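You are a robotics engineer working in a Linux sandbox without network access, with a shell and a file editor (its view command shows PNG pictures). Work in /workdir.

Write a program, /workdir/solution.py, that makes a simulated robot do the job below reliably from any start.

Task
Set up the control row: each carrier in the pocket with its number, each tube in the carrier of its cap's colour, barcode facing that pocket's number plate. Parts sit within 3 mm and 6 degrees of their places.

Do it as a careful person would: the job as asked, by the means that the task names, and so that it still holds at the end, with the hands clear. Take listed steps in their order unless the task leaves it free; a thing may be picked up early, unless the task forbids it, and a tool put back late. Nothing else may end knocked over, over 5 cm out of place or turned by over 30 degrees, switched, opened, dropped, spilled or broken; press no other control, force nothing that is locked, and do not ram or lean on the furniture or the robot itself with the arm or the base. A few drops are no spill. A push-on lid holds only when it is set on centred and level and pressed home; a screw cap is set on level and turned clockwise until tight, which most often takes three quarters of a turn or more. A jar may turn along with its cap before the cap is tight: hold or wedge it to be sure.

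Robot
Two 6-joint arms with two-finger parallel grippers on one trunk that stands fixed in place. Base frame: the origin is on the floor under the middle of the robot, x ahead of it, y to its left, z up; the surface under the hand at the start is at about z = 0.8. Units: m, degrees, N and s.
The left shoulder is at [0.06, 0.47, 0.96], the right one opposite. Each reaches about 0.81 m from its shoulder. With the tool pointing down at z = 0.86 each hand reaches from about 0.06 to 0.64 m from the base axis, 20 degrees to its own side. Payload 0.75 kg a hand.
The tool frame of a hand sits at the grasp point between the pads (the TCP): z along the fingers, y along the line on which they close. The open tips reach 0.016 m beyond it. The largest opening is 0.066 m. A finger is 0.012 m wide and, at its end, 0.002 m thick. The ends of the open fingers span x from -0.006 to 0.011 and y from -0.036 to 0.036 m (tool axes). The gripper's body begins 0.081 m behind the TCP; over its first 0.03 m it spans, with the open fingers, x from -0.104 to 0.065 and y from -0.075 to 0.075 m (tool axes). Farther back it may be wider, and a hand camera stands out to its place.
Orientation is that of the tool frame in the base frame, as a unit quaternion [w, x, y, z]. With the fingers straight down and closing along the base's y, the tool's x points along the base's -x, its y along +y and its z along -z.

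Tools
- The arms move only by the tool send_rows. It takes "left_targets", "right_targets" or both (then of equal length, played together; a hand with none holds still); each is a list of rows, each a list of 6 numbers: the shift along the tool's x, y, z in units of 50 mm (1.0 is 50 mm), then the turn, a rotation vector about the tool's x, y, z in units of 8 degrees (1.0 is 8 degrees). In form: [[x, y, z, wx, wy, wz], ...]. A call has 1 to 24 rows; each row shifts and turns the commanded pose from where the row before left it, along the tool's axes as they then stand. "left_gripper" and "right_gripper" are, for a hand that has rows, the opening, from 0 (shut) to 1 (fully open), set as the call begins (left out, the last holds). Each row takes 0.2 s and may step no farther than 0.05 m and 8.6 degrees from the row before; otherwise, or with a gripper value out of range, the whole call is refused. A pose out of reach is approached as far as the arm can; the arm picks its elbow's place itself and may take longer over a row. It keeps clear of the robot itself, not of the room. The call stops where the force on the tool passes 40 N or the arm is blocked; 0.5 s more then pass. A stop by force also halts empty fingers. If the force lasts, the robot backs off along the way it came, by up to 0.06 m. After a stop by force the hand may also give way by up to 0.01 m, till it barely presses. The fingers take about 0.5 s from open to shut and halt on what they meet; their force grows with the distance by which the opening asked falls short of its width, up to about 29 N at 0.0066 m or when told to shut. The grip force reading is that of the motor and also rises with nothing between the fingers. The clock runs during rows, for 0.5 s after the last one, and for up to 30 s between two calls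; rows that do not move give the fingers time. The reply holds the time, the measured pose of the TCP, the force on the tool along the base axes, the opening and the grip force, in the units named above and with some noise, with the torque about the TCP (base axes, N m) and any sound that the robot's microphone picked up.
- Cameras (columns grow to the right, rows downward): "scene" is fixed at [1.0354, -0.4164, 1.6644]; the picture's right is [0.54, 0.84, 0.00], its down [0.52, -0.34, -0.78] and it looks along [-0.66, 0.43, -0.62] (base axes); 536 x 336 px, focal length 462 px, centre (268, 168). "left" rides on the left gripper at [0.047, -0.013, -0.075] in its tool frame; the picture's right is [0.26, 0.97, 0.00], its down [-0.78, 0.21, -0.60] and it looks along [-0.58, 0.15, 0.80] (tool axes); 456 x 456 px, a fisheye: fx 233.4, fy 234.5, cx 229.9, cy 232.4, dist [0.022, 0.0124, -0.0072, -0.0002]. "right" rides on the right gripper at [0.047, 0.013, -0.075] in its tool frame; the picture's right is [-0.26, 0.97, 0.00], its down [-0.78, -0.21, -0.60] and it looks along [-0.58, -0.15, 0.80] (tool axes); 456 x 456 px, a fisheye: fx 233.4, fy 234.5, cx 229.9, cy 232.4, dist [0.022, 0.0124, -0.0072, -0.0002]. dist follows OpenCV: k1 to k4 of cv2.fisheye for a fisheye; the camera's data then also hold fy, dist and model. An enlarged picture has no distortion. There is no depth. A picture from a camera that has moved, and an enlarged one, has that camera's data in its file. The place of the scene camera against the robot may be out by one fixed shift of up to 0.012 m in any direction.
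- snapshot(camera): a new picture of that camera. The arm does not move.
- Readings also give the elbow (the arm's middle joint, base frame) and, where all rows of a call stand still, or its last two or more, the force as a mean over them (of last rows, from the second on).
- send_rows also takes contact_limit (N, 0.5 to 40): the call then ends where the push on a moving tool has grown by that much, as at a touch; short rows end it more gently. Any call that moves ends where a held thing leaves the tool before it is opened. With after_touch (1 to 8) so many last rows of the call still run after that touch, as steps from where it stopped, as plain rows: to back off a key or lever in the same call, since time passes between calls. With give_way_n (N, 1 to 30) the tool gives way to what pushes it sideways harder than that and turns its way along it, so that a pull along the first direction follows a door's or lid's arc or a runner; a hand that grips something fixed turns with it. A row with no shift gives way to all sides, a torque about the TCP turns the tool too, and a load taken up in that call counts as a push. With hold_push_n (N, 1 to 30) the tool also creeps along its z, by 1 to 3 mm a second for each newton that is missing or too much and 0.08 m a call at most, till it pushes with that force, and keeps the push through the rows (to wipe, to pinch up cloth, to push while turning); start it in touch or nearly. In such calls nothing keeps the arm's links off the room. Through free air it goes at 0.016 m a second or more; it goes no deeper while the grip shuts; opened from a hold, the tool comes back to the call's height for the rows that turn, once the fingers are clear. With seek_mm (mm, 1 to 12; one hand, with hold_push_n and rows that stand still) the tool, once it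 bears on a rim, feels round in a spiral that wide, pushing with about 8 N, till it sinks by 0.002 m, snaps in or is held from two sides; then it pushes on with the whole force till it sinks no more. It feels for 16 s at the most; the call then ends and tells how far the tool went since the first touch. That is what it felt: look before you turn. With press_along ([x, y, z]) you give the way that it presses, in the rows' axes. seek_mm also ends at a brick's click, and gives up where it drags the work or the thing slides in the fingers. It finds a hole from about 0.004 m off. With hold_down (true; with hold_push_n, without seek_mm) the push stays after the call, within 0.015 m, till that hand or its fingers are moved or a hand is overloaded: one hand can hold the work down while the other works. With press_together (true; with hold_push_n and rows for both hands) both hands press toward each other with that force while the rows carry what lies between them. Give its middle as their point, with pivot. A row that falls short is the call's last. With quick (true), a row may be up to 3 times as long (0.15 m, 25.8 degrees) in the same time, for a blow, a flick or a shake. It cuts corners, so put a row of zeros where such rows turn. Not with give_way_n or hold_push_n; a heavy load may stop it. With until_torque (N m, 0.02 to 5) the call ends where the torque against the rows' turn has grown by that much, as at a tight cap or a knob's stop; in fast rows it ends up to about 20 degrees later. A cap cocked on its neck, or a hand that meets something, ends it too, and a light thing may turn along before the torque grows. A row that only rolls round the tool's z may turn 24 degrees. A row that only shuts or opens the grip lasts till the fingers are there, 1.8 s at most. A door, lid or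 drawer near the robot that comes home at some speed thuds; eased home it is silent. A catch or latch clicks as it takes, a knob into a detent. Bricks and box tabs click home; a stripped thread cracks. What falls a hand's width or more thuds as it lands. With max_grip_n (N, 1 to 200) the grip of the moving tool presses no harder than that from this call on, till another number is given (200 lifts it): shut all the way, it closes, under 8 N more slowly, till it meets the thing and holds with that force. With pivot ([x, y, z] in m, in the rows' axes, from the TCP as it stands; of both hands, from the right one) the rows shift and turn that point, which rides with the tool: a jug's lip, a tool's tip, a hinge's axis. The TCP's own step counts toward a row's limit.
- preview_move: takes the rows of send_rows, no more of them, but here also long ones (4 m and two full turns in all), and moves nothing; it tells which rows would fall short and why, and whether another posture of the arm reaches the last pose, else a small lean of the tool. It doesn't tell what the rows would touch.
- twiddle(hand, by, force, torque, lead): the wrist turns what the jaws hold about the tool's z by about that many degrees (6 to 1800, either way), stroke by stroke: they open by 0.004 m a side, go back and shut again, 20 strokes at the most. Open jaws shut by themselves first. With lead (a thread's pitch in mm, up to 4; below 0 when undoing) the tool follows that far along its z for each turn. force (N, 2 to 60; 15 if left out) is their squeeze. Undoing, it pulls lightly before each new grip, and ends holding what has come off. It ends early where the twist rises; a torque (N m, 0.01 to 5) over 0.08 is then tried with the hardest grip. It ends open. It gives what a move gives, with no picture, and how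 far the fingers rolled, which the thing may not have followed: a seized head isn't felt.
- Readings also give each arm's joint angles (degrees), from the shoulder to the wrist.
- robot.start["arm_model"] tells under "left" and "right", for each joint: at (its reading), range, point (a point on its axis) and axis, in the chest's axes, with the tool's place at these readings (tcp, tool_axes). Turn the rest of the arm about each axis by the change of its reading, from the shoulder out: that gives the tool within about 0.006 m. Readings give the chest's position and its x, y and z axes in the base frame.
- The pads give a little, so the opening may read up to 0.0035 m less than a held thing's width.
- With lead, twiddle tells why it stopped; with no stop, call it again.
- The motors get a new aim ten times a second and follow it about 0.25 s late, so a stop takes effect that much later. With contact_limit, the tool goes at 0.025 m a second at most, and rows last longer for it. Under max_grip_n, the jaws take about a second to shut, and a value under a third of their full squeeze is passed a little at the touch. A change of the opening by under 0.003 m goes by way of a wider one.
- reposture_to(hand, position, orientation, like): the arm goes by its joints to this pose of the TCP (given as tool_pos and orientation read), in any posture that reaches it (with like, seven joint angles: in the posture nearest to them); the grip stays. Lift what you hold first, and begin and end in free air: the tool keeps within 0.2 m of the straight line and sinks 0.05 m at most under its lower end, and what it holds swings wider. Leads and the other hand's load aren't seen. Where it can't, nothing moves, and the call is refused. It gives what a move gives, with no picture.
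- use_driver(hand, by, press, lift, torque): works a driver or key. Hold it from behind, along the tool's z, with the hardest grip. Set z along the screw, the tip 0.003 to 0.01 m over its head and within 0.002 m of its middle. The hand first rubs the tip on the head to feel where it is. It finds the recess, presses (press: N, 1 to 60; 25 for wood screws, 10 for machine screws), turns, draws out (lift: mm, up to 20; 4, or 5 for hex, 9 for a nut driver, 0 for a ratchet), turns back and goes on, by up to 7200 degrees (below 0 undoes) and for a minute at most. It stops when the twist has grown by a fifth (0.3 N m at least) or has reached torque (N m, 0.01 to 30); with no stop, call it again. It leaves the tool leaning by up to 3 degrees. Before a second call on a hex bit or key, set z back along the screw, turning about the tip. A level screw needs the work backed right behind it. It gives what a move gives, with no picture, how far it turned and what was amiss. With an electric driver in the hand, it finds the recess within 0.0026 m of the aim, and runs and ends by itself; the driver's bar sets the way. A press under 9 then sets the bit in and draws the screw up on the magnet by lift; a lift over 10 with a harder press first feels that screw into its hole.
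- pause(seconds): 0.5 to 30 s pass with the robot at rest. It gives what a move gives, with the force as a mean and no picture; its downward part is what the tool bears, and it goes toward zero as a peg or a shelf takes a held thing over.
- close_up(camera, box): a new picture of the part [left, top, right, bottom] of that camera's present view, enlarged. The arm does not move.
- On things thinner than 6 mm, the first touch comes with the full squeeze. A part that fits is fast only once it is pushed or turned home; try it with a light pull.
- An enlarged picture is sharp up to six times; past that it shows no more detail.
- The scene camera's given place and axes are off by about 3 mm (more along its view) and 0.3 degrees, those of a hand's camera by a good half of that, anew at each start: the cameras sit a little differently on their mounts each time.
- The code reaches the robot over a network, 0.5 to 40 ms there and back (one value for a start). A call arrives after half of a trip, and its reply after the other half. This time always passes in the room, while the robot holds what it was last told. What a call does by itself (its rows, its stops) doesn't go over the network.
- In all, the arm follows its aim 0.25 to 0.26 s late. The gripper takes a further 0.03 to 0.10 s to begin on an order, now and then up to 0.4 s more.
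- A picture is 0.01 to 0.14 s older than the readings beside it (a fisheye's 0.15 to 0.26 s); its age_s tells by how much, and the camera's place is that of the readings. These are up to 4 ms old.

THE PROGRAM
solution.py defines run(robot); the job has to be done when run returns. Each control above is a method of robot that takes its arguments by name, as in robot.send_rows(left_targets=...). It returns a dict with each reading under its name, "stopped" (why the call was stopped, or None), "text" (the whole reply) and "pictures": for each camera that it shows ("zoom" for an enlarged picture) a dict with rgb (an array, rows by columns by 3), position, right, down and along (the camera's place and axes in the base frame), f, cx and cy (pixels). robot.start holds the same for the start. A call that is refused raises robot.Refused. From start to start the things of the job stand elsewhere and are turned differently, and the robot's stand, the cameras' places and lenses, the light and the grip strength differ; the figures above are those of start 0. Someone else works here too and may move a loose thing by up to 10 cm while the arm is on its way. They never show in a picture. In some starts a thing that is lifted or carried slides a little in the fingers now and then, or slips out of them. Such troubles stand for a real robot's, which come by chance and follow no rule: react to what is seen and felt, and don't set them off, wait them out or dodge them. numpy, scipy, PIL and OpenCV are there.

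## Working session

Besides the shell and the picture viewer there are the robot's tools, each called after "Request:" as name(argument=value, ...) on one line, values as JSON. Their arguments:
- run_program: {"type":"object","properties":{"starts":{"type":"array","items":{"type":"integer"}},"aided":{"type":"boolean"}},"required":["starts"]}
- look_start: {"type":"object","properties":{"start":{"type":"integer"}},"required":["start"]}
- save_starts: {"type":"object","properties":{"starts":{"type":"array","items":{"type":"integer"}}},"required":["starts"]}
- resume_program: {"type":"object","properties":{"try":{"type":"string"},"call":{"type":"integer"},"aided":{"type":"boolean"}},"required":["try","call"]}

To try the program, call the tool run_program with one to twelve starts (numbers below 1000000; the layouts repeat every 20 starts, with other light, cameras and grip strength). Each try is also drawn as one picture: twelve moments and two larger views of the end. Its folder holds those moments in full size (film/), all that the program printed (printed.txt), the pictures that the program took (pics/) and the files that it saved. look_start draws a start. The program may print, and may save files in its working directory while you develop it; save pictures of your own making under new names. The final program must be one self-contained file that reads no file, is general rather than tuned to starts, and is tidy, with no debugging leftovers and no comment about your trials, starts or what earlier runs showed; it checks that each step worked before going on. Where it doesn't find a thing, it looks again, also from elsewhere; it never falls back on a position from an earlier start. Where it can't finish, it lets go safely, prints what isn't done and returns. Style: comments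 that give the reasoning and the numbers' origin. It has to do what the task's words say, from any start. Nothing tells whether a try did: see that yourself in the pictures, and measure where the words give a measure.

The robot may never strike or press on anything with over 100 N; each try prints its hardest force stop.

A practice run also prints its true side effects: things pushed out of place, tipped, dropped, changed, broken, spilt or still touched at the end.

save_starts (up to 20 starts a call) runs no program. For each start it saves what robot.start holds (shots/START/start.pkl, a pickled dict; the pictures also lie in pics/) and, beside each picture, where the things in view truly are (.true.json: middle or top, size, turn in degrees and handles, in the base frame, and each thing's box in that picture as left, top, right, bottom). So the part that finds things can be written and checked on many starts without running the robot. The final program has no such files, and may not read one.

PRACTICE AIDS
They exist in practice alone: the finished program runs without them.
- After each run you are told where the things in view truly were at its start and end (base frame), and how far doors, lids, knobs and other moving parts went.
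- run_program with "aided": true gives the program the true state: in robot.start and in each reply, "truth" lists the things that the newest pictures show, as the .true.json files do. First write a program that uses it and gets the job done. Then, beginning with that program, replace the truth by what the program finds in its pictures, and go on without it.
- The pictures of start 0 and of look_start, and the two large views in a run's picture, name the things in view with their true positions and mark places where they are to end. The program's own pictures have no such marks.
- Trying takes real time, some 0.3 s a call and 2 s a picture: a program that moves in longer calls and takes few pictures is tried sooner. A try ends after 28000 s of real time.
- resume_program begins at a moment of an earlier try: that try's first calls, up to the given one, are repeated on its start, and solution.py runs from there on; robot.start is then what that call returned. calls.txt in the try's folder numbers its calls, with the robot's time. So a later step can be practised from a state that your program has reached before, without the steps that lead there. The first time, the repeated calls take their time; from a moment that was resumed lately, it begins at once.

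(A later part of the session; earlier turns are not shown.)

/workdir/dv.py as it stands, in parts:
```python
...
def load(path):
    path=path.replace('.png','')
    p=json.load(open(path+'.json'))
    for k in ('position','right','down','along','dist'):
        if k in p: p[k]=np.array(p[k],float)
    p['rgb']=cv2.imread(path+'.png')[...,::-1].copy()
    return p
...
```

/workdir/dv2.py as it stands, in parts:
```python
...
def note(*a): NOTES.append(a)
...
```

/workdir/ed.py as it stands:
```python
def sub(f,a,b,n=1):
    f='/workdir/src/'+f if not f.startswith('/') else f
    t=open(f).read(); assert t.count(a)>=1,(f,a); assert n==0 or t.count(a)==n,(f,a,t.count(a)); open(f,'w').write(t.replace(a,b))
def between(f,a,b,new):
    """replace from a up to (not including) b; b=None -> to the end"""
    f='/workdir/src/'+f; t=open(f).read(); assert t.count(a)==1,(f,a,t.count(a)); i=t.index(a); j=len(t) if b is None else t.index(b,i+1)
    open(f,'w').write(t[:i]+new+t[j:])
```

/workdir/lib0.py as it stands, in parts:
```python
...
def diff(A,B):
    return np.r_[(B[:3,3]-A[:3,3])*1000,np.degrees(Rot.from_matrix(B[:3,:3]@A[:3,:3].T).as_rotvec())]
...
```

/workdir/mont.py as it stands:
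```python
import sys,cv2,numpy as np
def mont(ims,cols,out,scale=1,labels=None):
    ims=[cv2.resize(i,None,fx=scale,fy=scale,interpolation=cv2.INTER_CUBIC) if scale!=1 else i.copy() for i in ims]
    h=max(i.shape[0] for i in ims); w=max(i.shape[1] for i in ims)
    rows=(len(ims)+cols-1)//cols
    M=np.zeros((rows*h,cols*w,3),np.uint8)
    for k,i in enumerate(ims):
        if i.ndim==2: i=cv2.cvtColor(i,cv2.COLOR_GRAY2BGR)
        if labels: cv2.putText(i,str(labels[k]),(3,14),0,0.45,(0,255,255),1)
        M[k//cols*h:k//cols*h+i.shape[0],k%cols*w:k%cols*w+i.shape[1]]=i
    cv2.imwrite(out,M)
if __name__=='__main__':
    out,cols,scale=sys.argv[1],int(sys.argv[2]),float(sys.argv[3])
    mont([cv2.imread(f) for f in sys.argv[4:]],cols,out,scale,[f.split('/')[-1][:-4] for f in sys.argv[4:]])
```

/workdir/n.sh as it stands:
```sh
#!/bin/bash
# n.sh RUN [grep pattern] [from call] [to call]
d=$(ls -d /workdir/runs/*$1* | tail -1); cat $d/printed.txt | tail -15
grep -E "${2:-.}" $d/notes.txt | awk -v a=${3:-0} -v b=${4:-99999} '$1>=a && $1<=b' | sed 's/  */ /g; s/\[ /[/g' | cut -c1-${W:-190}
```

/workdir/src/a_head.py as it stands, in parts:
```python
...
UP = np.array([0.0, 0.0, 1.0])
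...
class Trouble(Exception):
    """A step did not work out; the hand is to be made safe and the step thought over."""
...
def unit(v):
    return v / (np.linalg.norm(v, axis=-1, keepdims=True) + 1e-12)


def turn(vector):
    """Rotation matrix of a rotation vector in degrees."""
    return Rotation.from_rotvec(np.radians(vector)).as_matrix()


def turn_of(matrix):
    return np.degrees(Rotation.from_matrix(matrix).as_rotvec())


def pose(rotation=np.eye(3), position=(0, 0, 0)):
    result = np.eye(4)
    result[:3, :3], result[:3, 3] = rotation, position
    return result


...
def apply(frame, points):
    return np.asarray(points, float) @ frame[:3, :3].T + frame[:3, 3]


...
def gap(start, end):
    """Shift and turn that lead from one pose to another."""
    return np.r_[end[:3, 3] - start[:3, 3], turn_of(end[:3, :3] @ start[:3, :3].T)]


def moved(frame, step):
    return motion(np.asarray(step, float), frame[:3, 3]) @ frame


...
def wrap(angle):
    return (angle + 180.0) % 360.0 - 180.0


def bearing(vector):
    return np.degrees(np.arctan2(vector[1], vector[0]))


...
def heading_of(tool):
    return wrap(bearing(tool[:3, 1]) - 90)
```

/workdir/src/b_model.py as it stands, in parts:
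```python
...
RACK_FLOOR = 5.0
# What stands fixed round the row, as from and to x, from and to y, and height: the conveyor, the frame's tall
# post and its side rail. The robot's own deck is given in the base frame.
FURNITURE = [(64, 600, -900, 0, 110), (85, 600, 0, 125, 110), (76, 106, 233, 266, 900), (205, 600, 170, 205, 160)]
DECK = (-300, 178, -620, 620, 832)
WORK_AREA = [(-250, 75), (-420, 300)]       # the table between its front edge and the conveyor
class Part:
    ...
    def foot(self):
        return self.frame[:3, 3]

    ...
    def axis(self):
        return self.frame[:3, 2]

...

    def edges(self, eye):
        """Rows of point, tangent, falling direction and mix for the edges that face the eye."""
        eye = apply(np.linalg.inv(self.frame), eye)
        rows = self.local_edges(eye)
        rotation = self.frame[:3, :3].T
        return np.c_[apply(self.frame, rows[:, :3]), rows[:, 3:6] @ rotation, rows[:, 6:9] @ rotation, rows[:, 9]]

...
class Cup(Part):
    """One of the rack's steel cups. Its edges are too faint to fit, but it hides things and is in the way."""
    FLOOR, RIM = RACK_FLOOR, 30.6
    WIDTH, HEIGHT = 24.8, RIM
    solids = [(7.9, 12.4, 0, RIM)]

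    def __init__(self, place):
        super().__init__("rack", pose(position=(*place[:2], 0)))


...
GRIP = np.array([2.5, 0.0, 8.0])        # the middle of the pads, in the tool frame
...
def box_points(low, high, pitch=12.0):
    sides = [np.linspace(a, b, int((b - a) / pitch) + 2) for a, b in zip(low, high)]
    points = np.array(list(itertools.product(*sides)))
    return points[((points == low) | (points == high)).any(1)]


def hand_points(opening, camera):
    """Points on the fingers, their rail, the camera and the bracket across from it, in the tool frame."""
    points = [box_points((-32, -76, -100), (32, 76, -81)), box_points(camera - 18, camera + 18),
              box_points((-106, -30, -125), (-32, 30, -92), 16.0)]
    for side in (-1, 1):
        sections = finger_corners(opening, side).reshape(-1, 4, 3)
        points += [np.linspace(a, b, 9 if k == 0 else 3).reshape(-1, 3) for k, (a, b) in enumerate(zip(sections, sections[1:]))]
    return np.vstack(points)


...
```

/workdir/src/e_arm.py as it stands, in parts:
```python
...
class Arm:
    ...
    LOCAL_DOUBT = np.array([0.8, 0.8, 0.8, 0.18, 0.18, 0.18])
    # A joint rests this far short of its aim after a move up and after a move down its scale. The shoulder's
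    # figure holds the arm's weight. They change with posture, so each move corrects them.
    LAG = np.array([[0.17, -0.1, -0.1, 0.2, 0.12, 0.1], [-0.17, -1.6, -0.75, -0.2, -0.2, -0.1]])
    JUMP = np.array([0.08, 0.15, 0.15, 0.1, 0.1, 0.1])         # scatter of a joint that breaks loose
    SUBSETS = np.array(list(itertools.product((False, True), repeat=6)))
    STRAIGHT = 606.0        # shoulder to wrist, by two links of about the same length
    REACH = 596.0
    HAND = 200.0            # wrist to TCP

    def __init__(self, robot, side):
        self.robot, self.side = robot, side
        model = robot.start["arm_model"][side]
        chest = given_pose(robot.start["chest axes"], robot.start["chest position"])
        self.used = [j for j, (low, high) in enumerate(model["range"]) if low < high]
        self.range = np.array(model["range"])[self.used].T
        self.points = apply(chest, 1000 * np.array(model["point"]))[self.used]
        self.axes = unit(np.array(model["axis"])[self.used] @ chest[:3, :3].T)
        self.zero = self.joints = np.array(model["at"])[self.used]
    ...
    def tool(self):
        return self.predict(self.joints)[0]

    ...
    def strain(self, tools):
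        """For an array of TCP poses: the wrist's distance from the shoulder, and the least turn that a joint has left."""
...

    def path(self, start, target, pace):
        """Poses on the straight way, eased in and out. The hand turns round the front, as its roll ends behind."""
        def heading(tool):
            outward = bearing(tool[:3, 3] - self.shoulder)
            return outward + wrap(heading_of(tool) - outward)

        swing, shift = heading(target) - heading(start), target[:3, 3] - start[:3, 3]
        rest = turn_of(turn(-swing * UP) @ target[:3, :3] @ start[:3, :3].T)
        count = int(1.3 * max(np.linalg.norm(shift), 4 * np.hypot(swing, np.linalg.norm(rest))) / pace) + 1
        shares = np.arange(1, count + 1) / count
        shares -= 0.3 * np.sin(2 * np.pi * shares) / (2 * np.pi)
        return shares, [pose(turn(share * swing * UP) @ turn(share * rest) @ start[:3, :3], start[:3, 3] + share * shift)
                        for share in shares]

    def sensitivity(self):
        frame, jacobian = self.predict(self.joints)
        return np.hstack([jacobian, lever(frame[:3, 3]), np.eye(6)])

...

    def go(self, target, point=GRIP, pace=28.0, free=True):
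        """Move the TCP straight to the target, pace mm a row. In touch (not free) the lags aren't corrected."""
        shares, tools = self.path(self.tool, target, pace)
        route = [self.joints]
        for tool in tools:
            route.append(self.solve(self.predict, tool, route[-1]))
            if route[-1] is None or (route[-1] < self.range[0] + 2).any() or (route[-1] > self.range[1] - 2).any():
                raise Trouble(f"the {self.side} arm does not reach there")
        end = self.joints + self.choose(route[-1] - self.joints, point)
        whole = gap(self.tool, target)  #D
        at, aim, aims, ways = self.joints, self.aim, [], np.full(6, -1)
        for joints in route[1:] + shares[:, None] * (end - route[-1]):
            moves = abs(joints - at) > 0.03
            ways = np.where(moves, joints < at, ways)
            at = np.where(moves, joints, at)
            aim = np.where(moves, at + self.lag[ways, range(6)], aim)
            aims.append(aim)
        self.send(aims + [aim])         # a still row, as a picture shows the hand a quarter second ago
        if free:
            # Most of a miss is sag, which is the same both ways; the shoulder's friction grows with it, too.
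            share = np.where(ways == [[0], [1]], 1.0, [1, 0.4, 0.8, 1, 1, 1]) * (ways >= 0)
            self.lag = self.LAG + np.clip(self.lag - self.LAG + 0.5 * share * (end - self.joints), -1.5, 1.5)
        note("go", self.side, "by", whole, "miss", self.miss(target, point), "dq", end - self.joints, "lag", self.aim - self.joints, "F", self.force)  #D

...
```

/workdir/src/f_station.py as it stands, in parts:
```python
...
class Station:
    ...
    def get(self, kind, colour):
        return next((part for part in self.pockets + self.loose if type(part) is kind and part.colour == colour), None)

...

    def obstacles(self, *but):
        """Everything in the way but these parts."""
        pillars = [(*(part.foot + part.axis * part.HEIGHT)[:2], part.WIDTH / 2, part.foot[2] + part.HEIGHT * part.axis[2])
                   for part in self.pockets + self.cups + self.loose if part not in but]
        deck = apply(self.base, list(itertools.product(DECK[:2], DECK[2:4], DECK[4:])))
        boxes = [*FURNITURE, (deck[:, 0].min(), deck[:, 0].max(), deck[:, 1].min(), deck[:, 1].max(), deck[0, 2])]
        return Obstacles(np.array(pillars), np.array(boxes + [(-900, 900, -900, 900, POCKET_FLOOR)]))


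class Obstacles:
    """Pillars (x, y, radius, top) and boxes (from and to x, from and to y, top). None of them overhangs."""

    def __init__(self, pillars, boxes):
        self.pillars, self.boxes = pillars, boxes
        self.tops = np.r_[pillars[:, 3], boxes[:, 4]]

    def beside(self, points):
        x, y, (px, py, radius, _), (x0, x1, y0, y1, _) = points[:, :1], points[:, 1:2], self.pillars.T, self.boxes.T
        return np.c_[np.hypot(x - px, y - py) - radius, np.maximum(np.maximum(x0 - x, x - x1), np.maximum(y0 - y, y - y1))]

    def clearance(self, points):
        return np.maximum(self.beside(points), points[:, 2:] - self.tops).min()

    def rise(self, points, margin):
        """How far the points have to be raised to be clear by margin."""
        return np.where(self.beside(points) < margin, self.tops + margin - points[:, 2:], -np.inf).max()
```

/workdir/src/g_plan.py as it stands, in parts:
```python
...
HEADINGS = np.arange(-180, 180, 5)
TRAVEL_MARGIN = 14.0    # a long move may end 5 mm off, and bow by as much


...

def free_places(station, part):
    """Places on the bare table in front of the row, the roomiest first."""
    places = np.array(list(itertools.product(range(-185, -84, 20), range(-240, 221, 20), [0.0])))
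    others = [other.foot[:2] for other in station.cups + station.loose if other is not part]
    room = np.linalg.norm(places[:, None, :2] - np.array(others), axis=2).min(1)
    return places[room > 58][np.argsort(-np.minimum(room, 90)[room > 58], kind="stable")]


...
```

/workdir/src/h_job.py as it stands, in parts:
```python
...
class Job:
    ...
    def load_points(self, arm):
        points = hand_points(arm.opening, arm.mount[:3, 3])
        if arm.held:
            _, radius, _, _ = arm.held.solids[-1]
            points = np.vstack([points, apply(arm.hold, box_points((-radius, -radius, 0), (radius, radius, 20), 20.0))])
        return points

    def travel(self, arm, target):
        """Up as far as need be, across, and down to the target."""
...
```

```bash
cd /workdir && cat src/h_job.py logw.py devtail.py dv2.py
```

```text
# ---------------------------------------------------------------- the job

class Job:
    def __init__(self, robot):
        self.station = Station(robot)
        self.arms = [Arm(robot, side) for side in ("left", "right")]
        self.busy = None        # the arm that is out over the table

    # ------------------------------------------------------------ getting about

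    def use(self, arm):
        """Make way for this arm, or for none."""
        if self.busy not in (None, arm):
            self.travel(self.busy, self.busy.rest_pose())
        self.busy = arm

    def load_points(self, arm):
        points = hand_points(arm.opening, arm.mount[:3, 3])
        if arm.held:
            _, radius, _, _ = arm.held.solids[-1]
            points = np.vstack([points, apply(arm.hold, box_points((-radius, -radius, 0), (radius, radius, 20), 20.0))])
        return points

    def travel(self, arm, target):
        """Up as far as need be, across, and down to the target."""
        start, points, obstacles = arm.tool, self.load_points(arm), self.station.obstacles(arm.held)
        path = [start, *arm.path(start, target, 12.0)[1]]
        rises = np.array([obstacles.rise(apply(tool, points), TRAVEL_MARGIN) for tool in path])
        level = max(tool[2, 3] + rise for tool, rise in zip(path, rises))
        note("travel", arm.side, start[:3, 3], target[:3, 3], rises.max(), level)  #D
        if level > 300:
            raise Trouble("the frame's post is in the way")
        if rises.max() > 2:
            for tool in (start, target):
                if level > tool[2, 3] + 2:
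                    arm.go(raised(tool, level - tool[2, 3]))
        arm.go(target)

    def survey(self, arm, place, sideways=0):
        """Look down on a place from high enough to see a hand's breadth round it."""
        self.use(arm)
        offset = np.array([*place, 170.0]) - arm.shoulder
        offset[:2] *= min(1.0, 520 / np.hypot(*offset[:2]))
        self.travel(arm, pose(tool_axes(bearing(offset) * 0.6 + sideways, 10), arm.shoulder + offset))
        return self.station.look(arm)

    # ------------------------------------------------------------ one transfer

    def sight(self, arm, part):
        """Look, and make sure that the part is where the hand is about to take it."""
        expected = part.foot
        view = self.station.look(arm)
        if part not in self.station.loose or part.support < 0.5 or np.linalg.norm(part.foot - expected) > 8:
            self.station.forget(part)
            raise Trouble(f"the {part} is not where it was")
        check(self.station, part)  #D
        return view

    def take(self, plan):
        """Pick the part up. Tells False, with the part untouched, if a closer look calls for another plan."""
        arm, part, station = plan.arm, plan.part, self.station

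        def grip(height=0.0):
            return raised(grip_pose(part.grip_point, plan.first, plan.tilt), height)

        over = part.HEIGHT - part.GRIP_HEIGHT + 10      # the fingertips pass the part's top here
        arm.set_jaws(open_width(part))
        self.travel(arm, grip(over + 22))
        view = self.sight(arm, part)
        if isinstance(part, Tube):
            guess, read = part.swivel, part.read
            station.inspect(arm, view, part, station.RESTING)
            check(self.station, part)  #D
            if part.read and not read and abs(wrap(part.swivel - guess)) > 4:
                return False
        arm.go(grip(over + 6))
        arm.settle(grip(over + 6), within=2.0)
        self.sight(arm, part)
        if station.obstacles(part).clearance(apply(grip(), self.load_points(arm))) < 2:
            return False
        arm.go(grip(4), pace=10)
        self.sight(arm, part)
        if not arm.settle(grip(), within=1.0) and np.linalg.norm(arm.miss(grip())[:3]) > 3.5:
            raise Trouble(f"the hand does not get round the {part}")
        arm.set_jaws(0)
        note("SHUT", part, arm.opening, arm.miss(grip()))  #D
        if not part.WIDTH - 4.5 < arm.opening < part.WIDTH + 1.5:
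            raise Trouble(f"the fingers did not close on the {part}")
        arm.held, arm.hold = part, np.linalg.inv(arm.tool) @ part.frame
        seat, part.seat = part.seat, None
        arm.go(raised(arm.tool, seat.RIM - seat.FLOOR + 12 if seat else 14), pace=10)
        self.check_hold(arm)
        return True

    def check_hold(self, arm):
        part = arm.held
        if arm.opening < part.WIDTH - 4.5:
            raise Trouble(f"the {part} slipped out of the fingers")
        view = self.station.look(arm)
        if isinstance(part, Tube):
            self.station.inspect(arm, view, part, self.station.IN_HAND)
        note("HOLD", part, arm.opening, apply(np.linalg.inv(arm.tool), part.grip_point) - GRIP, part.axis, part.support)  #D
        check(self.station, part)  #D

    def set_down(self, plan):
        arm, part, seat = plan.arm, plan.part, plan.seat
        depth = seat.RIM - seat.FLOOR if seat else 0.0

        def place():
            return seat.foot + seat.FLOOR * UP if seat else plan.place

        def tool_at(height):
            """The tool's pose for the part upright and that far over its place."""
            tool = turn(np.degrees(np.cross(part.axis, UP))) @ arm.tool[:3, :3]
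            swing = wrap(plan.second - heading_of(tool))
            if isinstance(part, Tube):
                swing += np.clip(wrap(part.swivel - swing), -10, 10)
            rotation = turn(UP * swing) @ tool
            return pose(rotation, place() + height * UP - rotation @ arm.hold[:3, 3])

        def height():
            return part.foot[2] - place()[2]

        self.travel(arm, tool_at(depth + TRAVEL_MARGIN + 2))
        self.check_hold(arm)
        for _ in range(4):
            arm.go(tool_at(depth + 7), arm.hold[:3, 3], pace=10)
            self.check_hold(arm)
            for _ in range(6):
                miss = arm.miss(tool_at(height()), arm.hold[:3, 3])
                if np.hypot(*miss[:2]) < 1.0 and np.linalg.norm(miss[3:]) < 2 and height() < depth + 6:
                    break
                arm.go(tool_at(np.clip(height() - 1, depth + 1.5, depth + 4)), arm.hold[:3, 3])
            for _ in range(int(depth / 4) + 5):
                before = height()
                arm.go(tool_at(max(before - 6, -4)), arm.hold[:3, 3], pace=6, free=False)
                note("down", height())  #D
                if height() > before - 1.0:
                    break
            self.check_hold(arm)
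            note("DOWN", height())  #D
            if height() < 2.0:
                break
        arm.held = None
        arm.set_jaws(open_width(part))
        part.seat = seat
        arm.go(raised(arm.tool, part.HEIGHT - part.GRIP_HEIGHT + 24), pace=10)
        view = self.station.look(arm, unsure=part)
        if isinstance(part, Tube):
            self.station.inspect(arm, view, part, self.station.LET_GO)
        note("PLACED", part, part.foot - place(), part.lean, part.support, getattr(part, "swivel", 0.0))  #D
        check(self.station, part)  #D
        part.frame = pose(turn(np.degrees(np.cross(part.axis, UP))) @ part.frame[:3, :3], (*part.foot[:2], place()[2]))

    def recover(self):
        """Make the busy hand safe after a trouble."""
        arm = self.busy
        if arm.held and arm.opening < arm.held.WIDTH - 4.5:
            self.station.forget(arm.held)
            arm.held = None
        if not arm.held:
            arm.set_jaws(max(arm.opening + 10, 30))
        arm.go(raised(arm.tool, max(120 - arm.tool[2, 3], 5)))
        self.station.look(arm)

    # ------------------------------------------------------------ the whole

    def prepare(self):
        station = self.station
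        for arm in self.arms:
            arm.park()
        station.watch([(-230, 70), (-250, 0)])
        station.watch([(-230, 70), (0, 270)])
        for arm in self.arms:
            arm.base = station.base
        for arm, side in zip(self.arms[::-1], (-1, 1)):
            self.survey(arm, (-60, 110 * side))
            self.survey(arm, (-100, 30 * side), -25 * side)

    def next_transfer(self):
        station, plans = self.station, []
        for carrier in station.loose:
            if isinstance(carrier, Carrier) and carrier.colour and carrier.seat is None:
                pocket = station.get(Pocket, carrier.colour)
                plan = plan_transfer(station, self.arms, carrier, pocket)
                plans += [plan] if plan and plan.cost < 8 else [plan, plan_relay(station, self.arms, carrier, pocket)]
        for tube in station.loose if not any(plans) else ():
            carrier = station.get(Carrier, tube.colour)
            if isinstance(tube, Tube) and carrier and carrier.seat and (tube.seat is not carrier or not tube.read or abs(tube.swivel) > 3):
                plans.append(plan_transfer(station, self.arms, tube, carrier, swivel=tube.swivel))
        return min(filter(None, plans), key=lambda plan: plan.cost + 2 * (plan.arm is not self.busy), default=None)

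    def run(self):
        station = self.station
        self.prepare()
        lookouts = list(itertools.product((-190, -70), (-200, -70, 70, 200)))
        for _ in range(40):
            try:
                if station.missing() and lookouts:
                    note("MISSING", *station.missing())  #D
                    place = lookouts.pop()
                    self.survey(self.arms[place[1] < 0], place)
                    continue
                plan = self.next_transfer()
                if plan is None:
                    break
                note("PLAN", plan.part, plan.arm.side, plan.seat, plan.place, "cost", plan.cost, "tilt", plan.tilt, plan.first, plan.second)  #D
                self.use(plan.arm)
                if self.take(plan):
                    self.set_down(plan)
            except Trouble as trouble:
                print(trouble)
                note("TROUBLE", trouble)  #D
                self.recover()
                if self.busy.held:
                    self.set_down(plan)
        self.use(None)


def run(robot):
    Job(robot).run()
class Logged:
    def __init__(s,robot):
        s._r=robot; s.start=robot.start; s.Refused=robot.Refused; s.log=[('start',{},s._slim(robot.start))]
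    def _slim(s,r): return {k:v for k,v in r.items() if k not in('pictures','text')}
    def __getattr__(s,n):
        f=getattr(s._r,n)
        def g(**kw):
            try: r=f(**kw)
            except s.Refused as e:
                s.log.append((n,kw,{'refused':str(e)})); raise
            s.log.append((n,kw,s._slim(r))); return r
        return g
    def save(s):
        import pickle; pickle.dump(s.log,open('log.pkl','wb'))
np.set_printoptions(precision=1,suppress=True,linewidth=250,floatmode='fixed')
_notes=[];_robot=[None]
def note(*a):
    n=len(_robot[0].log)-1 if _robot[0] else 0
    _notes.append(f'{n} '+' '.join(f'{x:.2f}' if isinstance(x,float) else (np.array2string(x,precision=2) if isinstance(x,np.ndarray) and x.dtype.kind=='f' and abs(x).max(initial=0)<2 else str(x)) for x in a))
_keep={}
def keep(k,v): _keep.setdefault(k,[]).append(v)
_real=globals().get('run')
def run(robot):
    import pickle,traceback
    r=Logged(robot); _robot[0]=r; _notes.clear(); _keep.clear()
    try: (globals().get('probe') or _real)(r)
    except Exception: print(traceback.format_exc()[-900:])
    finally:
        r.save(); open('notes.txt','w').write('\n'.join(_notes)+'\n'); pickle.dump(_keep,open('keep.pkl','wb'))

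_org=[None]
def check(station,part):
    L=_robot[0].log
    if 'truth' not in L[0][2]: return
    T={t['name']:t for t in L[0][2]['truth']}
    o=np.array(T['red capped control tube']['centre'])*1000+[150,98,0]; o[2]=800
    name=part.colour+(' banded carrier' if isinstance(part,Carrier) else ' capped control tube')
    for t in L[-1][2].get('truth',[]):
        if t['name']==name:
            c=np.array(t['centre'])*1000-o; m=part.foot+part.axis*part.HEIGHT/2
            note('   truth',part,'at',c,'est-true',m-c,'tilt',t['tilt'],'est',part.lean,'yaw',t['yaw'],'label',wrap(t['yaw']-90.),'est',bearing(part.frame[:3,0]))

def keep_zoom(view,tube,others,held):
    yaw=[t['yaw'] for k in (-2,-1) for t in _robot[0].log[k][2].get('truth',[]) if t['name']==tube.colour+' capped control tube']
    d=dict(view.__dict__); d['rgb']=d['rgb'].astype(np.uint8)
    keep('zoom',(f"{len(_robot[0].log)-1} {'held' if held else 'rest'}",d,tube.colour,tube.frame,yaw[-1] if yaw else None,[(type(p).__name__,p.colour,p.frame) for p in others]))
import glob,json,pickle,sys,time
for f in sorted(glob.glob('/workdir/src/[a-y]_*.py')): exec(compile(open(f).read(),f,'exec'))
from dv import load,truth
from mont import mont
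np.set_printoptions(precision=2,suppress=True,linewidth=170)
def read_tool(r,h):
    q=r[h+'_orientation']; return pose(Rotation.from_quat([*q[1:],q[0]]).as_matrix(),1000*np.array(r[h+'_tool_pos']))
def origin(T):
    o=np.array(T['red capped control tube']['centre'])*1000+[150,98,0]; o[2]=800; return o
def true_parts(T):
    o=origin(T)
    P=[Pocket(c,pose(position=[*POCKETS[c],0])) for c in COLOURS]
    for n,t in T.items():
        c=np.array(t['centre'])*1000-o
        if 'banded' in n: P.append(Carrier(n.split()[0],pose(position=c-[0,0,23])))
        if 'control' in n: P.append(Tube(n.split()[0],pose(position=c-[0,0,40])))
    return P
NOTES=[]
def note(*a): NOTES.append(a)
def keep(*a): pass
def keep_zoom(*a): pass
def check(*a): pass
def shots(run):
    log=pickle.load(open(run+'/log.pkl','rb')); last=log[0][2]; out=[]
    fs=sorted((f for f in glob.glob(run+'/pics/*.png') if '/000_' not in f),key=lambda f:int(f.split('/')[-1].split('_')[0]))
    for i,(n,kw,r) in enumerate(log):
        if 'left_tool_pos' in r: last=r
        if n in('snapshot','close_up') and 'refused' not in r:
            out.append((i,kw['camera'],fs[len(out)],last))
    return out
def mkview(h,f,r):
    return View(load(f),read_tool(r,h),r[h+'_grip_width']*1000) if h!='scene' else View(load(f))
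def draw(view,parts,scale=2,fingers=False,others=()):
    im=cv2.resize(np.clip(view.rgb[...,::-1],0,255).astype(np.uint8),None,fx=scale,fy=scale,interpolation=cv2.INTER_CUBIC)
    px=lambda u: tuple((((u+.5)*scale-.5)*16).astype(int))
    if parts:
        o=Outline(view,parts,others)
        if len(o.points):
            off,st=o.search(1.5)
            for u,a,s in zip(o.pixels,off,st): cv2.circle(im,px(u),int(12+3*scale),(0,255,0) if abs(a)<.9 and s>8 else (0,128,255),-1,cv2.LINE_AA,4)
    if fingers:
        for side in(-1,1):
            c=apply(view.tool,finger_corners(view.opening,side)).reshape(-1,4,3)
            for k in range(4):
                for a,b in zip(c[:,k],c[1:,k]):
                    for u in view.project(np.linspace(a,b,25)): cv2.circle(im,px(u),14,(255,255,0),-1,cv2.LINE_AA,4)
    return im
def chain0(m,q):
    T=np.eye(4); P=[];A=[]
    for j in (0,1,3,4,5,6):
        p=np.array(m['point'][j])*1000+[0,0,960]; a=unit(np.array(m['axis'][j])); P.append(apply(T,p)); A.append(T[:3,:3]@a)
        T=T@motion(np.r_[0,0,0,a*(q[j]-m['at'][j])],p)
    tcp=T@pose(np.array(m['tool_axes']).T,np.array(m['tcp'])*1000+[0,0,960]); P=np.array(P);A=np.array(A)
    return tcp,np.c_[np.radians(np.cross(A,tcp[:3,3]-P)),A].T,P,A
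def plot(series,title='',w=520,h=330):
    im=np.full((h,w,3),255,np.uint8); A=np.vstack([np.c_[s[0],s[1]] for s in series]); lo,hi=A.min(0),A.max(0)+1e-9
    f=lambda x,y:(int(45+(x-lo[0])/(hi[0]-lo[0])*(w-55)),int(h-20-(y-lo[1])/(hi[1]-lo[1])*(h-40)))
    for ax in(0,1):
        st=10**np.floor(np.log10((hi[ax]-lo[ax])/4)); st*=5 if (hi[ax]-lo[ax])/st>20 else 2 if (hi[ax]-lo[ax])/st>10 else 1
        for t in np.arange(np.ceil(lo[ax]/st)*st,hi[ax],st):
            a,b=(f(t,lo[1]),f(t,hi[1])) if ax==0 else (f(lo[0],t),f(hi[0],t)); cv2.line(im,a,b,(225,225,225)); cv2.putText(im,f'{t:.3g}' if abs(t)>1e-9 else '0',(a[0]-8,h-5) if ax==0 else (2,a[1]+4),0,.35,(0,0,0))
    for s,c in zip(series,[(0,0,255),(0,160,0),(255,0,0),(0,170,220),(200,0,200),(90,90,90)]*9):
        p=[f(x,y) for x,y in zip(s[0],s[1])]
        for a in p: cv2.circle(im,a,2,c,-1)
        if len(s)<3:
            for a,b in zip(p,p[1:]): cv2.line(im,a,b,c,1,cv2.LINE_AA)
    cv2.putText(im,title,(50,13),0,.45,(0,0,0)); return im
def mkparts(L):
    out=[]
    for k,c,f in L:
        p=Cup(f[:3,3]) if k=='Cup' else globals()[k](c,f); out.append(p)
    return out
def zooms(pat):
    out=[]
    for f in sorted(glob.glob(f'/workdir/runs/{pat}*/keep.pkl')):
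        for tag,d,c,fr,yaw,L in pickle.load(open(f,'rb')).get('zoom',[]):
            v=View.__new__(View); v.__dict__=dict(d); v.rgb=v.rgb.astype(np.float32); out.append((f.split('/')[-2]+' '+tag,v,Tube(c,fr),yaw,mkparts(L)))
    return out
def looks(run):
    """(call, View, parts) of every Station.look of a run"""
    run=glob.glob(f'/workdir/runs/{run}')[0]; S={i:(h,f,r) for i,h,f,r in shots(run)}; out=[]
    for i,fr,tool,op,L in pickle.load(open(run+'/keep.pkl','rb'))['look']:
        v=View(load(S[i][1]),tool,op); v.frame=fr; out.append((i,v,mkparts(L)))
    return out
```

```bash
cd /workdir && ls runs | tail -30 && for s in 3 5 6; do echo == $s; W=230 ./n.sh 013_start$s 'PLACED|truth' | grep -A1 PLACED | grep -A1 tube | grep -v '^--'; done; python3 - <<'E'
import pickle,numpy as np
for s in (3,5,6):
    L=pickle.load(open(f'/workdir/runs/013_start{s}/log.pkl','rb'))
    T={}
    for n,kw,r in L:
        for t in r.get('truth',[]): T[t['name']]=t
    for c in ('red','yellow','green','blue'):
        a,b=T[c+' banded carrier'],T[c+' capped control tube']
        print(s,c,np.round((np.array(b['centre'])-a['centre'])*1000,1),b['tilt'],b['yaw'])
print(T.keys()); print(b)
E
```

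```text
002_start1
003_start4
004_start13
004_start2
004_start5
004_start9
005_start4
006_start11
006_start6
006_start9
007_start2
008_start2
009_start2
010_start0
010_start10
010_start14
010_start17
010_start3
010_start7
011_start0
012_start1
012_start13
012_start7
013_start1
013_start2
013_start3
013_start4
013_start5
013_start6
== 3
199 PLACED green tube [0.15 -0.11 0.30] 0.17 1.00 0.23
199 truth green tube at [0.0 -2.0 63.0] est-true [0.18 0.49 -0.35] tilt 0 est 0.17 yaw -91.00 label 179.00 est 179.77
242 PLACED blue tube [3.0 -0.0 -0.5] 3.28 1.00 0.77
242 truth blue tube at [2.0 -57.0 63.0] est-true [1.08 0.20 -1.27] tilt 0 est 3.28 yaw -91.00 label 179.00 est 179.23
278 PLACED red tube [-0.09 0.27 1.00] 0.18 1.00 -0.58
278 truth red tube at [12.0 114.0 63.0] est-true [-0.12 1.03 0.45] tilt 0 est 0.18 yaw -90.00 label -180.00 est -179.42
323 PLACED yellow tube [-1.64 1.14 1.16] 4.42 1.00 -0.10
323 truth yellow tube at [4.0 56.0 63.0] est-true [-0.36 1.16 0.29] tilt 4 est 4.42 yaw -91.00 label 179.00 est -179.90
== 5
211 PLACED green tube [0.21 -0.39 -0.34] 0.13 1.00 0.60
211 truth green tube at [1.0 -1.0 63.0] est-true [0.03 0.31 -0.99] tilt 0 est 0.13 yaw -90.00 label -180.00 est 179.40
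264 PLACED blue tube [-0.02 0.25 0.02] 0.12 1.00 0.92
264 truth blue tube at [3.0 -58.0 63.0] est-true [-0.61 0.90 -0.66] tilt 0 est 0.12 yaw -90.00 label -180.00 est 179.08
308 PLACED yellow tube [0.22 0.53 -0.24] 0.21 1.00 -1.77
308 truth yellow tube at [3.0 57.0 63.0] est-true [-0.84 0.33 -0.98] tilt 0 est 0.21 yaw -88.00 label -178.00 est -178.23
353 PLACED red tube [0.37 0.27 0.66] 0.26 1.00 -1.29
353 truth red tube at [12.0 115.0 63.0] est-true [0.03 0.16 -0.01] tilt 0 est 0.26 yaw -89.00 label -179.00 est -178.71
== 6
232 PLACED yellow tube [-1.25 -0.68 0.86] 2.01 1.00 -0.66
232 truth yellow tube at [2.0 57.0 63.0] est-true [-0.09 -0.32 0.05] tilt 2 est 2.01 yaw -90.00 label -180.00 est -179.34
289 PLACED blue tube [-0.62 0.04 0.39] 0.11 1.00 1.77
289 truth blue tube at [1.0 -58.0 63.0] est-true [-0.14 0.33 -0.39] tilt 0 est 0.11 yaw -91.00 label 179.00 est 178.23
327 PLACED green tube [-0.32 -0.41 -0.62] 0.14 1.00 0.14
327 truth green tube at [1.0 0.0 63.0] est-true [-0.32 0.43 -1.40] tilt 0 est 0.14 yaw -91.00 label 179.00 est 179.86
364 PLACED red tube [-0.23 0.21 1.24] 0.17 1.00 -37.59
364 truth red tube at [12.0 114.0 63.0] est-true [-0.70 1.04 0.59] tilt 0 est 0.17 yaw -52.00 label -142.00 est -142.41
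399 PLACED red tube [-1.38 0.86 -0.54] 0.28 1.00 0.69
399 truth red tube at [11.0 115.0 63.0] est-true [-0.36 0.76 -1.22] tilt 0 est 0.28 yaw -91.00 label 179.00 est 179.31
3 red [ 0. -1. 35.] 0 -90.0
3 yellow [ 2. -1. 35.] 4 -91.0
3 green [ 0. -1. 35.] 0 -91.0
3 blue [ 0.  0. 35.] 0 -91.0
5 red [ 0.  0. 35.] 0 -89.0
5 yellow [ 1.  0. 35.] 0 -88.0
5 green [ 0. -1. 35.] 0 -90.0
5 blue [ 0. -1. 35.] 0 -90.0
6 red [-1.  0. 35.] 0 -91.0
6 yellow [ 0.  0. 35.] 2 -90.0
6 green [ 0. -1. 35.] 0 -91.0
6 blue [-1.  0. 35.] 0 -91.0
dict_keys(['red banded carrier', 'yellow banded carrier', 'green banded carrier', 'blue banded carrier', 'grey banded carrier', 'red capped control tube', 'yellow capped control tube', 'green capped control tube', 'blue capped control tube', 'flat-top tube carrier', 'far left drawer', 'sample tube', 'funnel-mouth tube carrier', 'middle left drawer'])
{'name': 'blue capped control tube', 'centre': [0.456, -0.088, 0.863], 'size': [0.017, 0.017, 0.08], 'yaw': -91.0, 'tilt': 0, 'foot_top_z': [0.823, 0.903]}
```

```bash
cd /workdir && cp -r src src_ctx3 && python3 - <<'E'
from ed import *
# ---- geometry of ways
sub('a_head.py','''    return wrap(bearing(tool[:3, 1]) - 90)

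''','''    return wrap(bearing(tool[:3, 1]) - 90)


def way_lengths(poses):
    """The distance along a list of poses; a degree counts as 4 mm."""
    shifts = np.linalg.norm(np.diff(poses[:, :3, 3], axis=0), axis=1)
    turns = np.linalg.norm(turn_of(poses[1:, :3, :3] @ poses[:-1, :3, :3].transpose(0, 2, 1)), axis=1)
    return np.r_[0, np.cumsum(np.maximum(shifts, 4 * turns) + 1e-9)]


def paced(poses, pace):
    """The same way in steps of pace mm at the most, eased in and out."""
    lengths = way_lengths(poses)
    count = int(1.3 * lengths[-1] / pace) + 1
    shares = np.arange(1, count + 1) / count
    shares -= 0.3 * np.sin(2 * np.pi * shares) / (2 * np.pi)
    places = np.interp(shares * lengths[-1], lengths, np.arange(len(poses)))
    return [moved(poses[k], (place - k) * gap(poses[k], poses[k + 1]))
            for place, k in zip(places, np.minimum(places.astype(int), len(poses) - 2))]
''')
between('e_arm.py','    def path(self','    def sensitivity','''    def straight(self, start, target, count=33):
        """Poses on the straight way. The hand turns round the front, as its roll ends behind."""
        def heading(tool):
            outward = bearing(tool[:3, 3] - self.shoulder)
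            return outward + wrap(heading_of(tool) - outward)

        swing, shift = heading(target) - heading(start), target[:3, 3] - start[:3, 3]
        rest = turn_of(turn(-swing * UP) @ target[:3, :3] @ start[:3, :3].T)
        return np.array([pose(turn(share * swing * UP) @ turn(share * rest) @ start[:3, :3], start[:3, 3] + share * shift)
                         for share in np.linspace(0, 1, count)])

''')
between('e_arm.py','    def go(self','        route = [self.joints]','''    def go(self, target, point=GRIP, pace=PACE, free=True):
        """Move the TCP straight to the target, pace mm a row."""
        self.follow(paced(self.straight(self.tool, target), pace), point, free)

    def follow(self, tools, point=GRIP, free=True):
        """Take the TCP through these poses, a row for each. In touch (not free) the lags aren't corrected."""
        target = tools[-1]  #D
''')
sub('e_arm.py','route[1:] + shares[:, None] * (end - route[-1])','route[1:] + np.linspace(0, end - route[-1], len(route))[1:]')
sub('e_arm.py','''    HAND = 200.0            # wrist to TCP
''','''    HAND = 200.0            # wrist to TCP
    PACE = 28.0             # mm a row in free air
''')
sub('e_arm.py','''    def sensitivity(self):''','''    def skin(self):
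        """Points on the hand and on what it holds, in the tool frame."""
        points = hand_points(self.opening, self.mount[:3, 3])
        return np.vstack([points, apply(self.hold, self.held.skin())]) if self.held else points

    def sensitivity(self):''')
sub('b_model.py','''    def edges(self, eye):
        """Rows''','''    def skin(self):
        """Points all over the part, in its own frame."""
        around = turn(UP * np.arange(0, 360, 45)[:, None])[:, :, 0]
        return np.vstack([around * radius + UP * height for _, radius, low, high in self.solids
                          for height in np.linspace(low, high, int((high - low) / 15) + 2)])

    def pillars(self):
        """Upright cylinders that cover the part, each as x, y, radius and top."""
        slant = np.sin(np.radians(self.lean))
        return [(*(self.foot + height * self.axis + radius * slant * UP)[:2], radius, self.foot[2] + height * self.axis[2] + radius * slant)
                for _, radius, low, high in self.solids for height in np.linspace(high, low, int((high - low) * slant / 8) + 1)]

    def edges(self, eye):
        """Rows''')
sub('b_model.py','''[(*(self.foot + height * self.axis + radius * slant * UP)[:2], radius,''','''[(*(self.foot + height * self.axis)[:2], radius,''')
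sub('b_model.py','''    solids = [(7.9, 12.4, 0, RIM)]''','''    solids = [(7.9, 12.4, 0, RIM), (0, 26, 0, FLOOR)]        # with its share of the rack's base''')
sub('b_model.py','''# What stands fixed round the row, as from and to x, from and to y, and height: the conveyor, the frame's tall
# post and its side rail. The robot's own deck is given in the base frame.
FURNITURE = [(64, 600, -900, 0, 110), (85, 600, 0, 125, 110), (76, 106, 233, 266, 900), (205, 600, 170, 205, 160)]
''','''# What stands fixed round the row, as from and to x, from and to y, and height: the table, the row's plate, the
# conveyor and the frame's side rail; then the frame's post, which is too tall to pass over. The robot's own deck
# is given in the base frame.
FURNITURE = [(-900, 900, -900, 900, 0), (-62, 45, -150, 150, 4.6), (64, 600, -900, 0, 110), (85, 600, 0, 125, 110),
             (205, 600, 170, 205, 160)]
POST = (76, 106, 233, 266, 900)
FRONT_EDGE = -225.0
''')
sub('b_model.py','''    """Points on the fingers, their rail, the camera and the bracket across from it, in the tool frame."""''','''    """Points on the fingers, their rail, the camera, the bracket across from it and the wrist, in the tool frame."""''')
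sub('b_model.py','''(-32, 30, -92), 16.0)]''','''(-32, 30, -92), 16.0), box_points((-36, -36, -200), (36, 36, -100), 40.0)]''')
between('f_station.py','    def obstacles(self',None,'''    def obstacles(self, *but):
        """Everything in the way but these parts."""
        pillars = [pillar for part in self.pockets + self.cups + self.loose if part not in but for pillar in part.pillars()]
        deck = apply(self.base, list(itertools.product(DECK[:2], DECK[2:4], DECK[4:])))
        deck = (deck[:, 0].min(), deck[:, 0].max(), deck[:, 1].min(), deck[:, 1].max(), deck[0, 2])
        return Obstacles(np.float32(pillars), np.float32([*FURNITURE, deck, POST]))


class Obstacles:
    """Pillars (x, y, radius, top) and boxes (from and to x, from and to y, top), the last of which is the post."""

    def __init__(self, pillars, boxes):
        self.pillars, self.boxes = pillars, boxes
        self.tops = np.r_[pillars[:, 3], boxes[:, 4]]

    def distances(self, points):
        """How far each point is beside each obstacle, and how far above it."""
        x, y, z = np.moveaxis(np.float32(points), -1, 0)[..., None]
        (px, py, radius, _), (x0, x1, y0, y1, _) = self.pillars.T, self.boxes.T
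        beside = np.hypot(x - px, y - py) - radius, np.maximum(np.maximum(x0 - x, x - x1), np.maximum(y0 - y, y - y1))
        return np.concatenate(beside, -1), z - self.tops

    def clearance(self, points):
        return np.maximum(*self.distances(points)).min()

    def passage(self, clouds, margin):
        """For each cloud of points: how far it must be raised to be clear by margin, and its distance from the post."""
        beside, above = self.distances(clouds)
        return np.where(beside < margin, margin - above, 0)[..., :-1].max((1, 2)), beside[..., -1].min(1)

''')
sub('g_plan.py','''def free_places(''','''def plan_route(arm, target, obstacles):
    """The poses that lead to the target: up if need be, across by the best of some detours, and down.

    A load is kept low and back from the table's edge, so that it would not come to harm if it slipped.
    """
    straight = arm.straight(arm.tool, target)
    clouds = np.array([apply(tool, arm.skin()) for tool in straight])
    phase = np.linspace(0, np.pi, len(straight))[:, None]
    across = unit(np.cross(UP, target[:3, 3] - arm.tool[:3, 3]))
    best, least = None, np.inf
    for bow, wave in itertools.product(BOWS, (0, -25, 25)):
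        detour = np.sin(phase) ** 0.8 * bow + np.sin(2 * phase) * wave * across
        way = straight.copy()
        way[:, :3, 3] += detour
        lengths = way_lengths(way)
        if lengths[-1] >= least:
            continue
        rise, post = obstacles.passage(clouds + detour[:, None], TRAVEL_MARGIN)
        level = (way[:, 2, 3] + rise - abs(lengths - lengths[:, None])).max(1)      # slopes of 45 degrees
        level = np.minimum(np.maximum.accumulate(level), np.maximum.accumulate(level[::-1])[::-1])      # one hump
        lift, way[:, 2, 3] = level - way[:, 2, 3], level
        stretch, spare = arm.strain(way)
        cost = (way_lengths(way)[-1] + lift[0] + lift[-1] + 2 * (np.maximum(18 - post, 0) ** 2).mean()
                + 40 * (np.maximum(stretch - arm.REACH, 0) + np.maximum(6 - spare, 0)).max())
        if arm.held:
            cost += 3 * lift.mean() + 2 * np.maximum(FRONT_EDGE + 70 - way[:, 0, 3], 0).mean()
        if cost < least and post.min() > min(6, post[0], post[-1]) - 0.5 and post[-1] > 2:
            best, least = way, cost
    if best is None:
        raise Trouble("the frame's post is in the way")
    note("route", arm.side, straight[0, :3, 3], target[:3, 3], "bow", (best - straight)[16, :3, 3], "top", best[:, 2, 3].max(), "cost", least)  #D
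    up, down = np.array([straight[0], best[0]]), np.array([best[-1], target])
    return [tool for leg in (up, best, down) if leg is best or way_lengths(leg)[-1] > 0.5 for tool in paced(leg, arm.PACE)]


def free_places(''')
sub('g_plan.py','''TRAVEL_MARGIN = 14.0    # a long move may end 5 mm off, and bow by as much
''','''TRAVEL_MARGIN = 13.0    # a long move may end 5 mm off, and bow by as much
BOWS = [np.zeros(3)] + [turn(UP * angle)[:, 0] * size for size in (25, 50, 85, 130) for angle in range(0, 360, 45)]
''')
between('h_job.py','    def load_points','    def survey','''    def travel(self, arm, target):
        arm.follow(plan_route(arm, target, self.station.obstacles(arm.held)))

''')
sub('h_job.py','self.load_points(arm)','arm.skin()')
E
python3 build.py; cat dv.py | head -40; cat t_z7.py
```

```text
1561 lines
import json,cv2,numpy as np,glob,pickle
from mont import mont
def load(path):
    path=path.replace('.png','')
    p=json.load(open(path+'.json'))
    for k in ('position','right','down','along','dist'):
        if k in p: p[k]=np.array(p[k],float)
    p['rgb']=cv2.imread(path+'.png')[...,::-1].copy()
    return p
def truth(i):
    T={}
    for c in ['scene','left','right']:
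        for t in json.load(open(f'/workdir/shots/{i%20}/pics/000_{c}.true.json'))['things']: T[t['name']]=t
    return T
def proj(p,X):
    d=np.asarray(X,float)-p['position']
    x,y,z=d@p['right'],d@p['down'],d@p['along']
    if p.get('model')=='fisheye':
        r=np.hypot(x,y)+1e-12; t=np.arctan2(r,z); k=p['dist']; t2=t*t
        s=t*(1+t2*(k[0]+t2*(k[1]+t2*(k[2]+t2*k[3]))))/r
        return np.stack([p['cx']+p['f']*x*s,p['cy']+p['fy']*y*s],-1)
    return np.stack([p['cx']+p['f']*x/z,p['cy']+p['f']*y/z],-1)
def ortho(p,x0,x1,y0,y1,z,res):
    xs=np.arange(x0,x1,res); ys=np.arange(y0,y1,res)
    X=np.stack(list(np.meshgrid(xs,ys,indexing='ij'))+[np.full((len(xs),len(ys)),z)],-1)
    uv=proj(p,X).astype(np.float32)
    return cv2.remap(p['rgb'][...,::-1].copy(),uv[...,0],uv[...,1],cv2.INTER_CUBIC)
exec(open('/workdir/dv2.py').read())
Z=zooms(sys.argv[1]); ims=[]
for tag,v,t,yaw,others in Z:
    if tag.split()[1] not in sys.argv[2:]: continue
    L=Label(t.colour,t.frame)
    refine(v,[t],FIXED,{t:(1.5,2,3)},others=others,radii=(16,8,4,2))
    a,ok=find_print(v,t,others)
    L=Label(t.colour,t.frame@pose(turn(UP*a)))
    refine(v,[L],FIXED,{L:(1.5,2,3,6)},others=others,radii=(5,3,2,1.5))
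    v.rgb=v.rgb*1.3
    im=draw(v,[L],1.3,others=others,fingers=True); cv2.putText(im,f'{tag} cap {t.lean:.1f} lab {L.lean:.1f}',(3,16),0,.6,(255,255,0)); ims.append(im)
ims+=[ims[0]*0]*(-len(ims)%3)
cv2.imwrite('v/z5.png',np.vstack([np.hstack(ims[i:i+3]) for i in range(0,len(ims),3)]))
```

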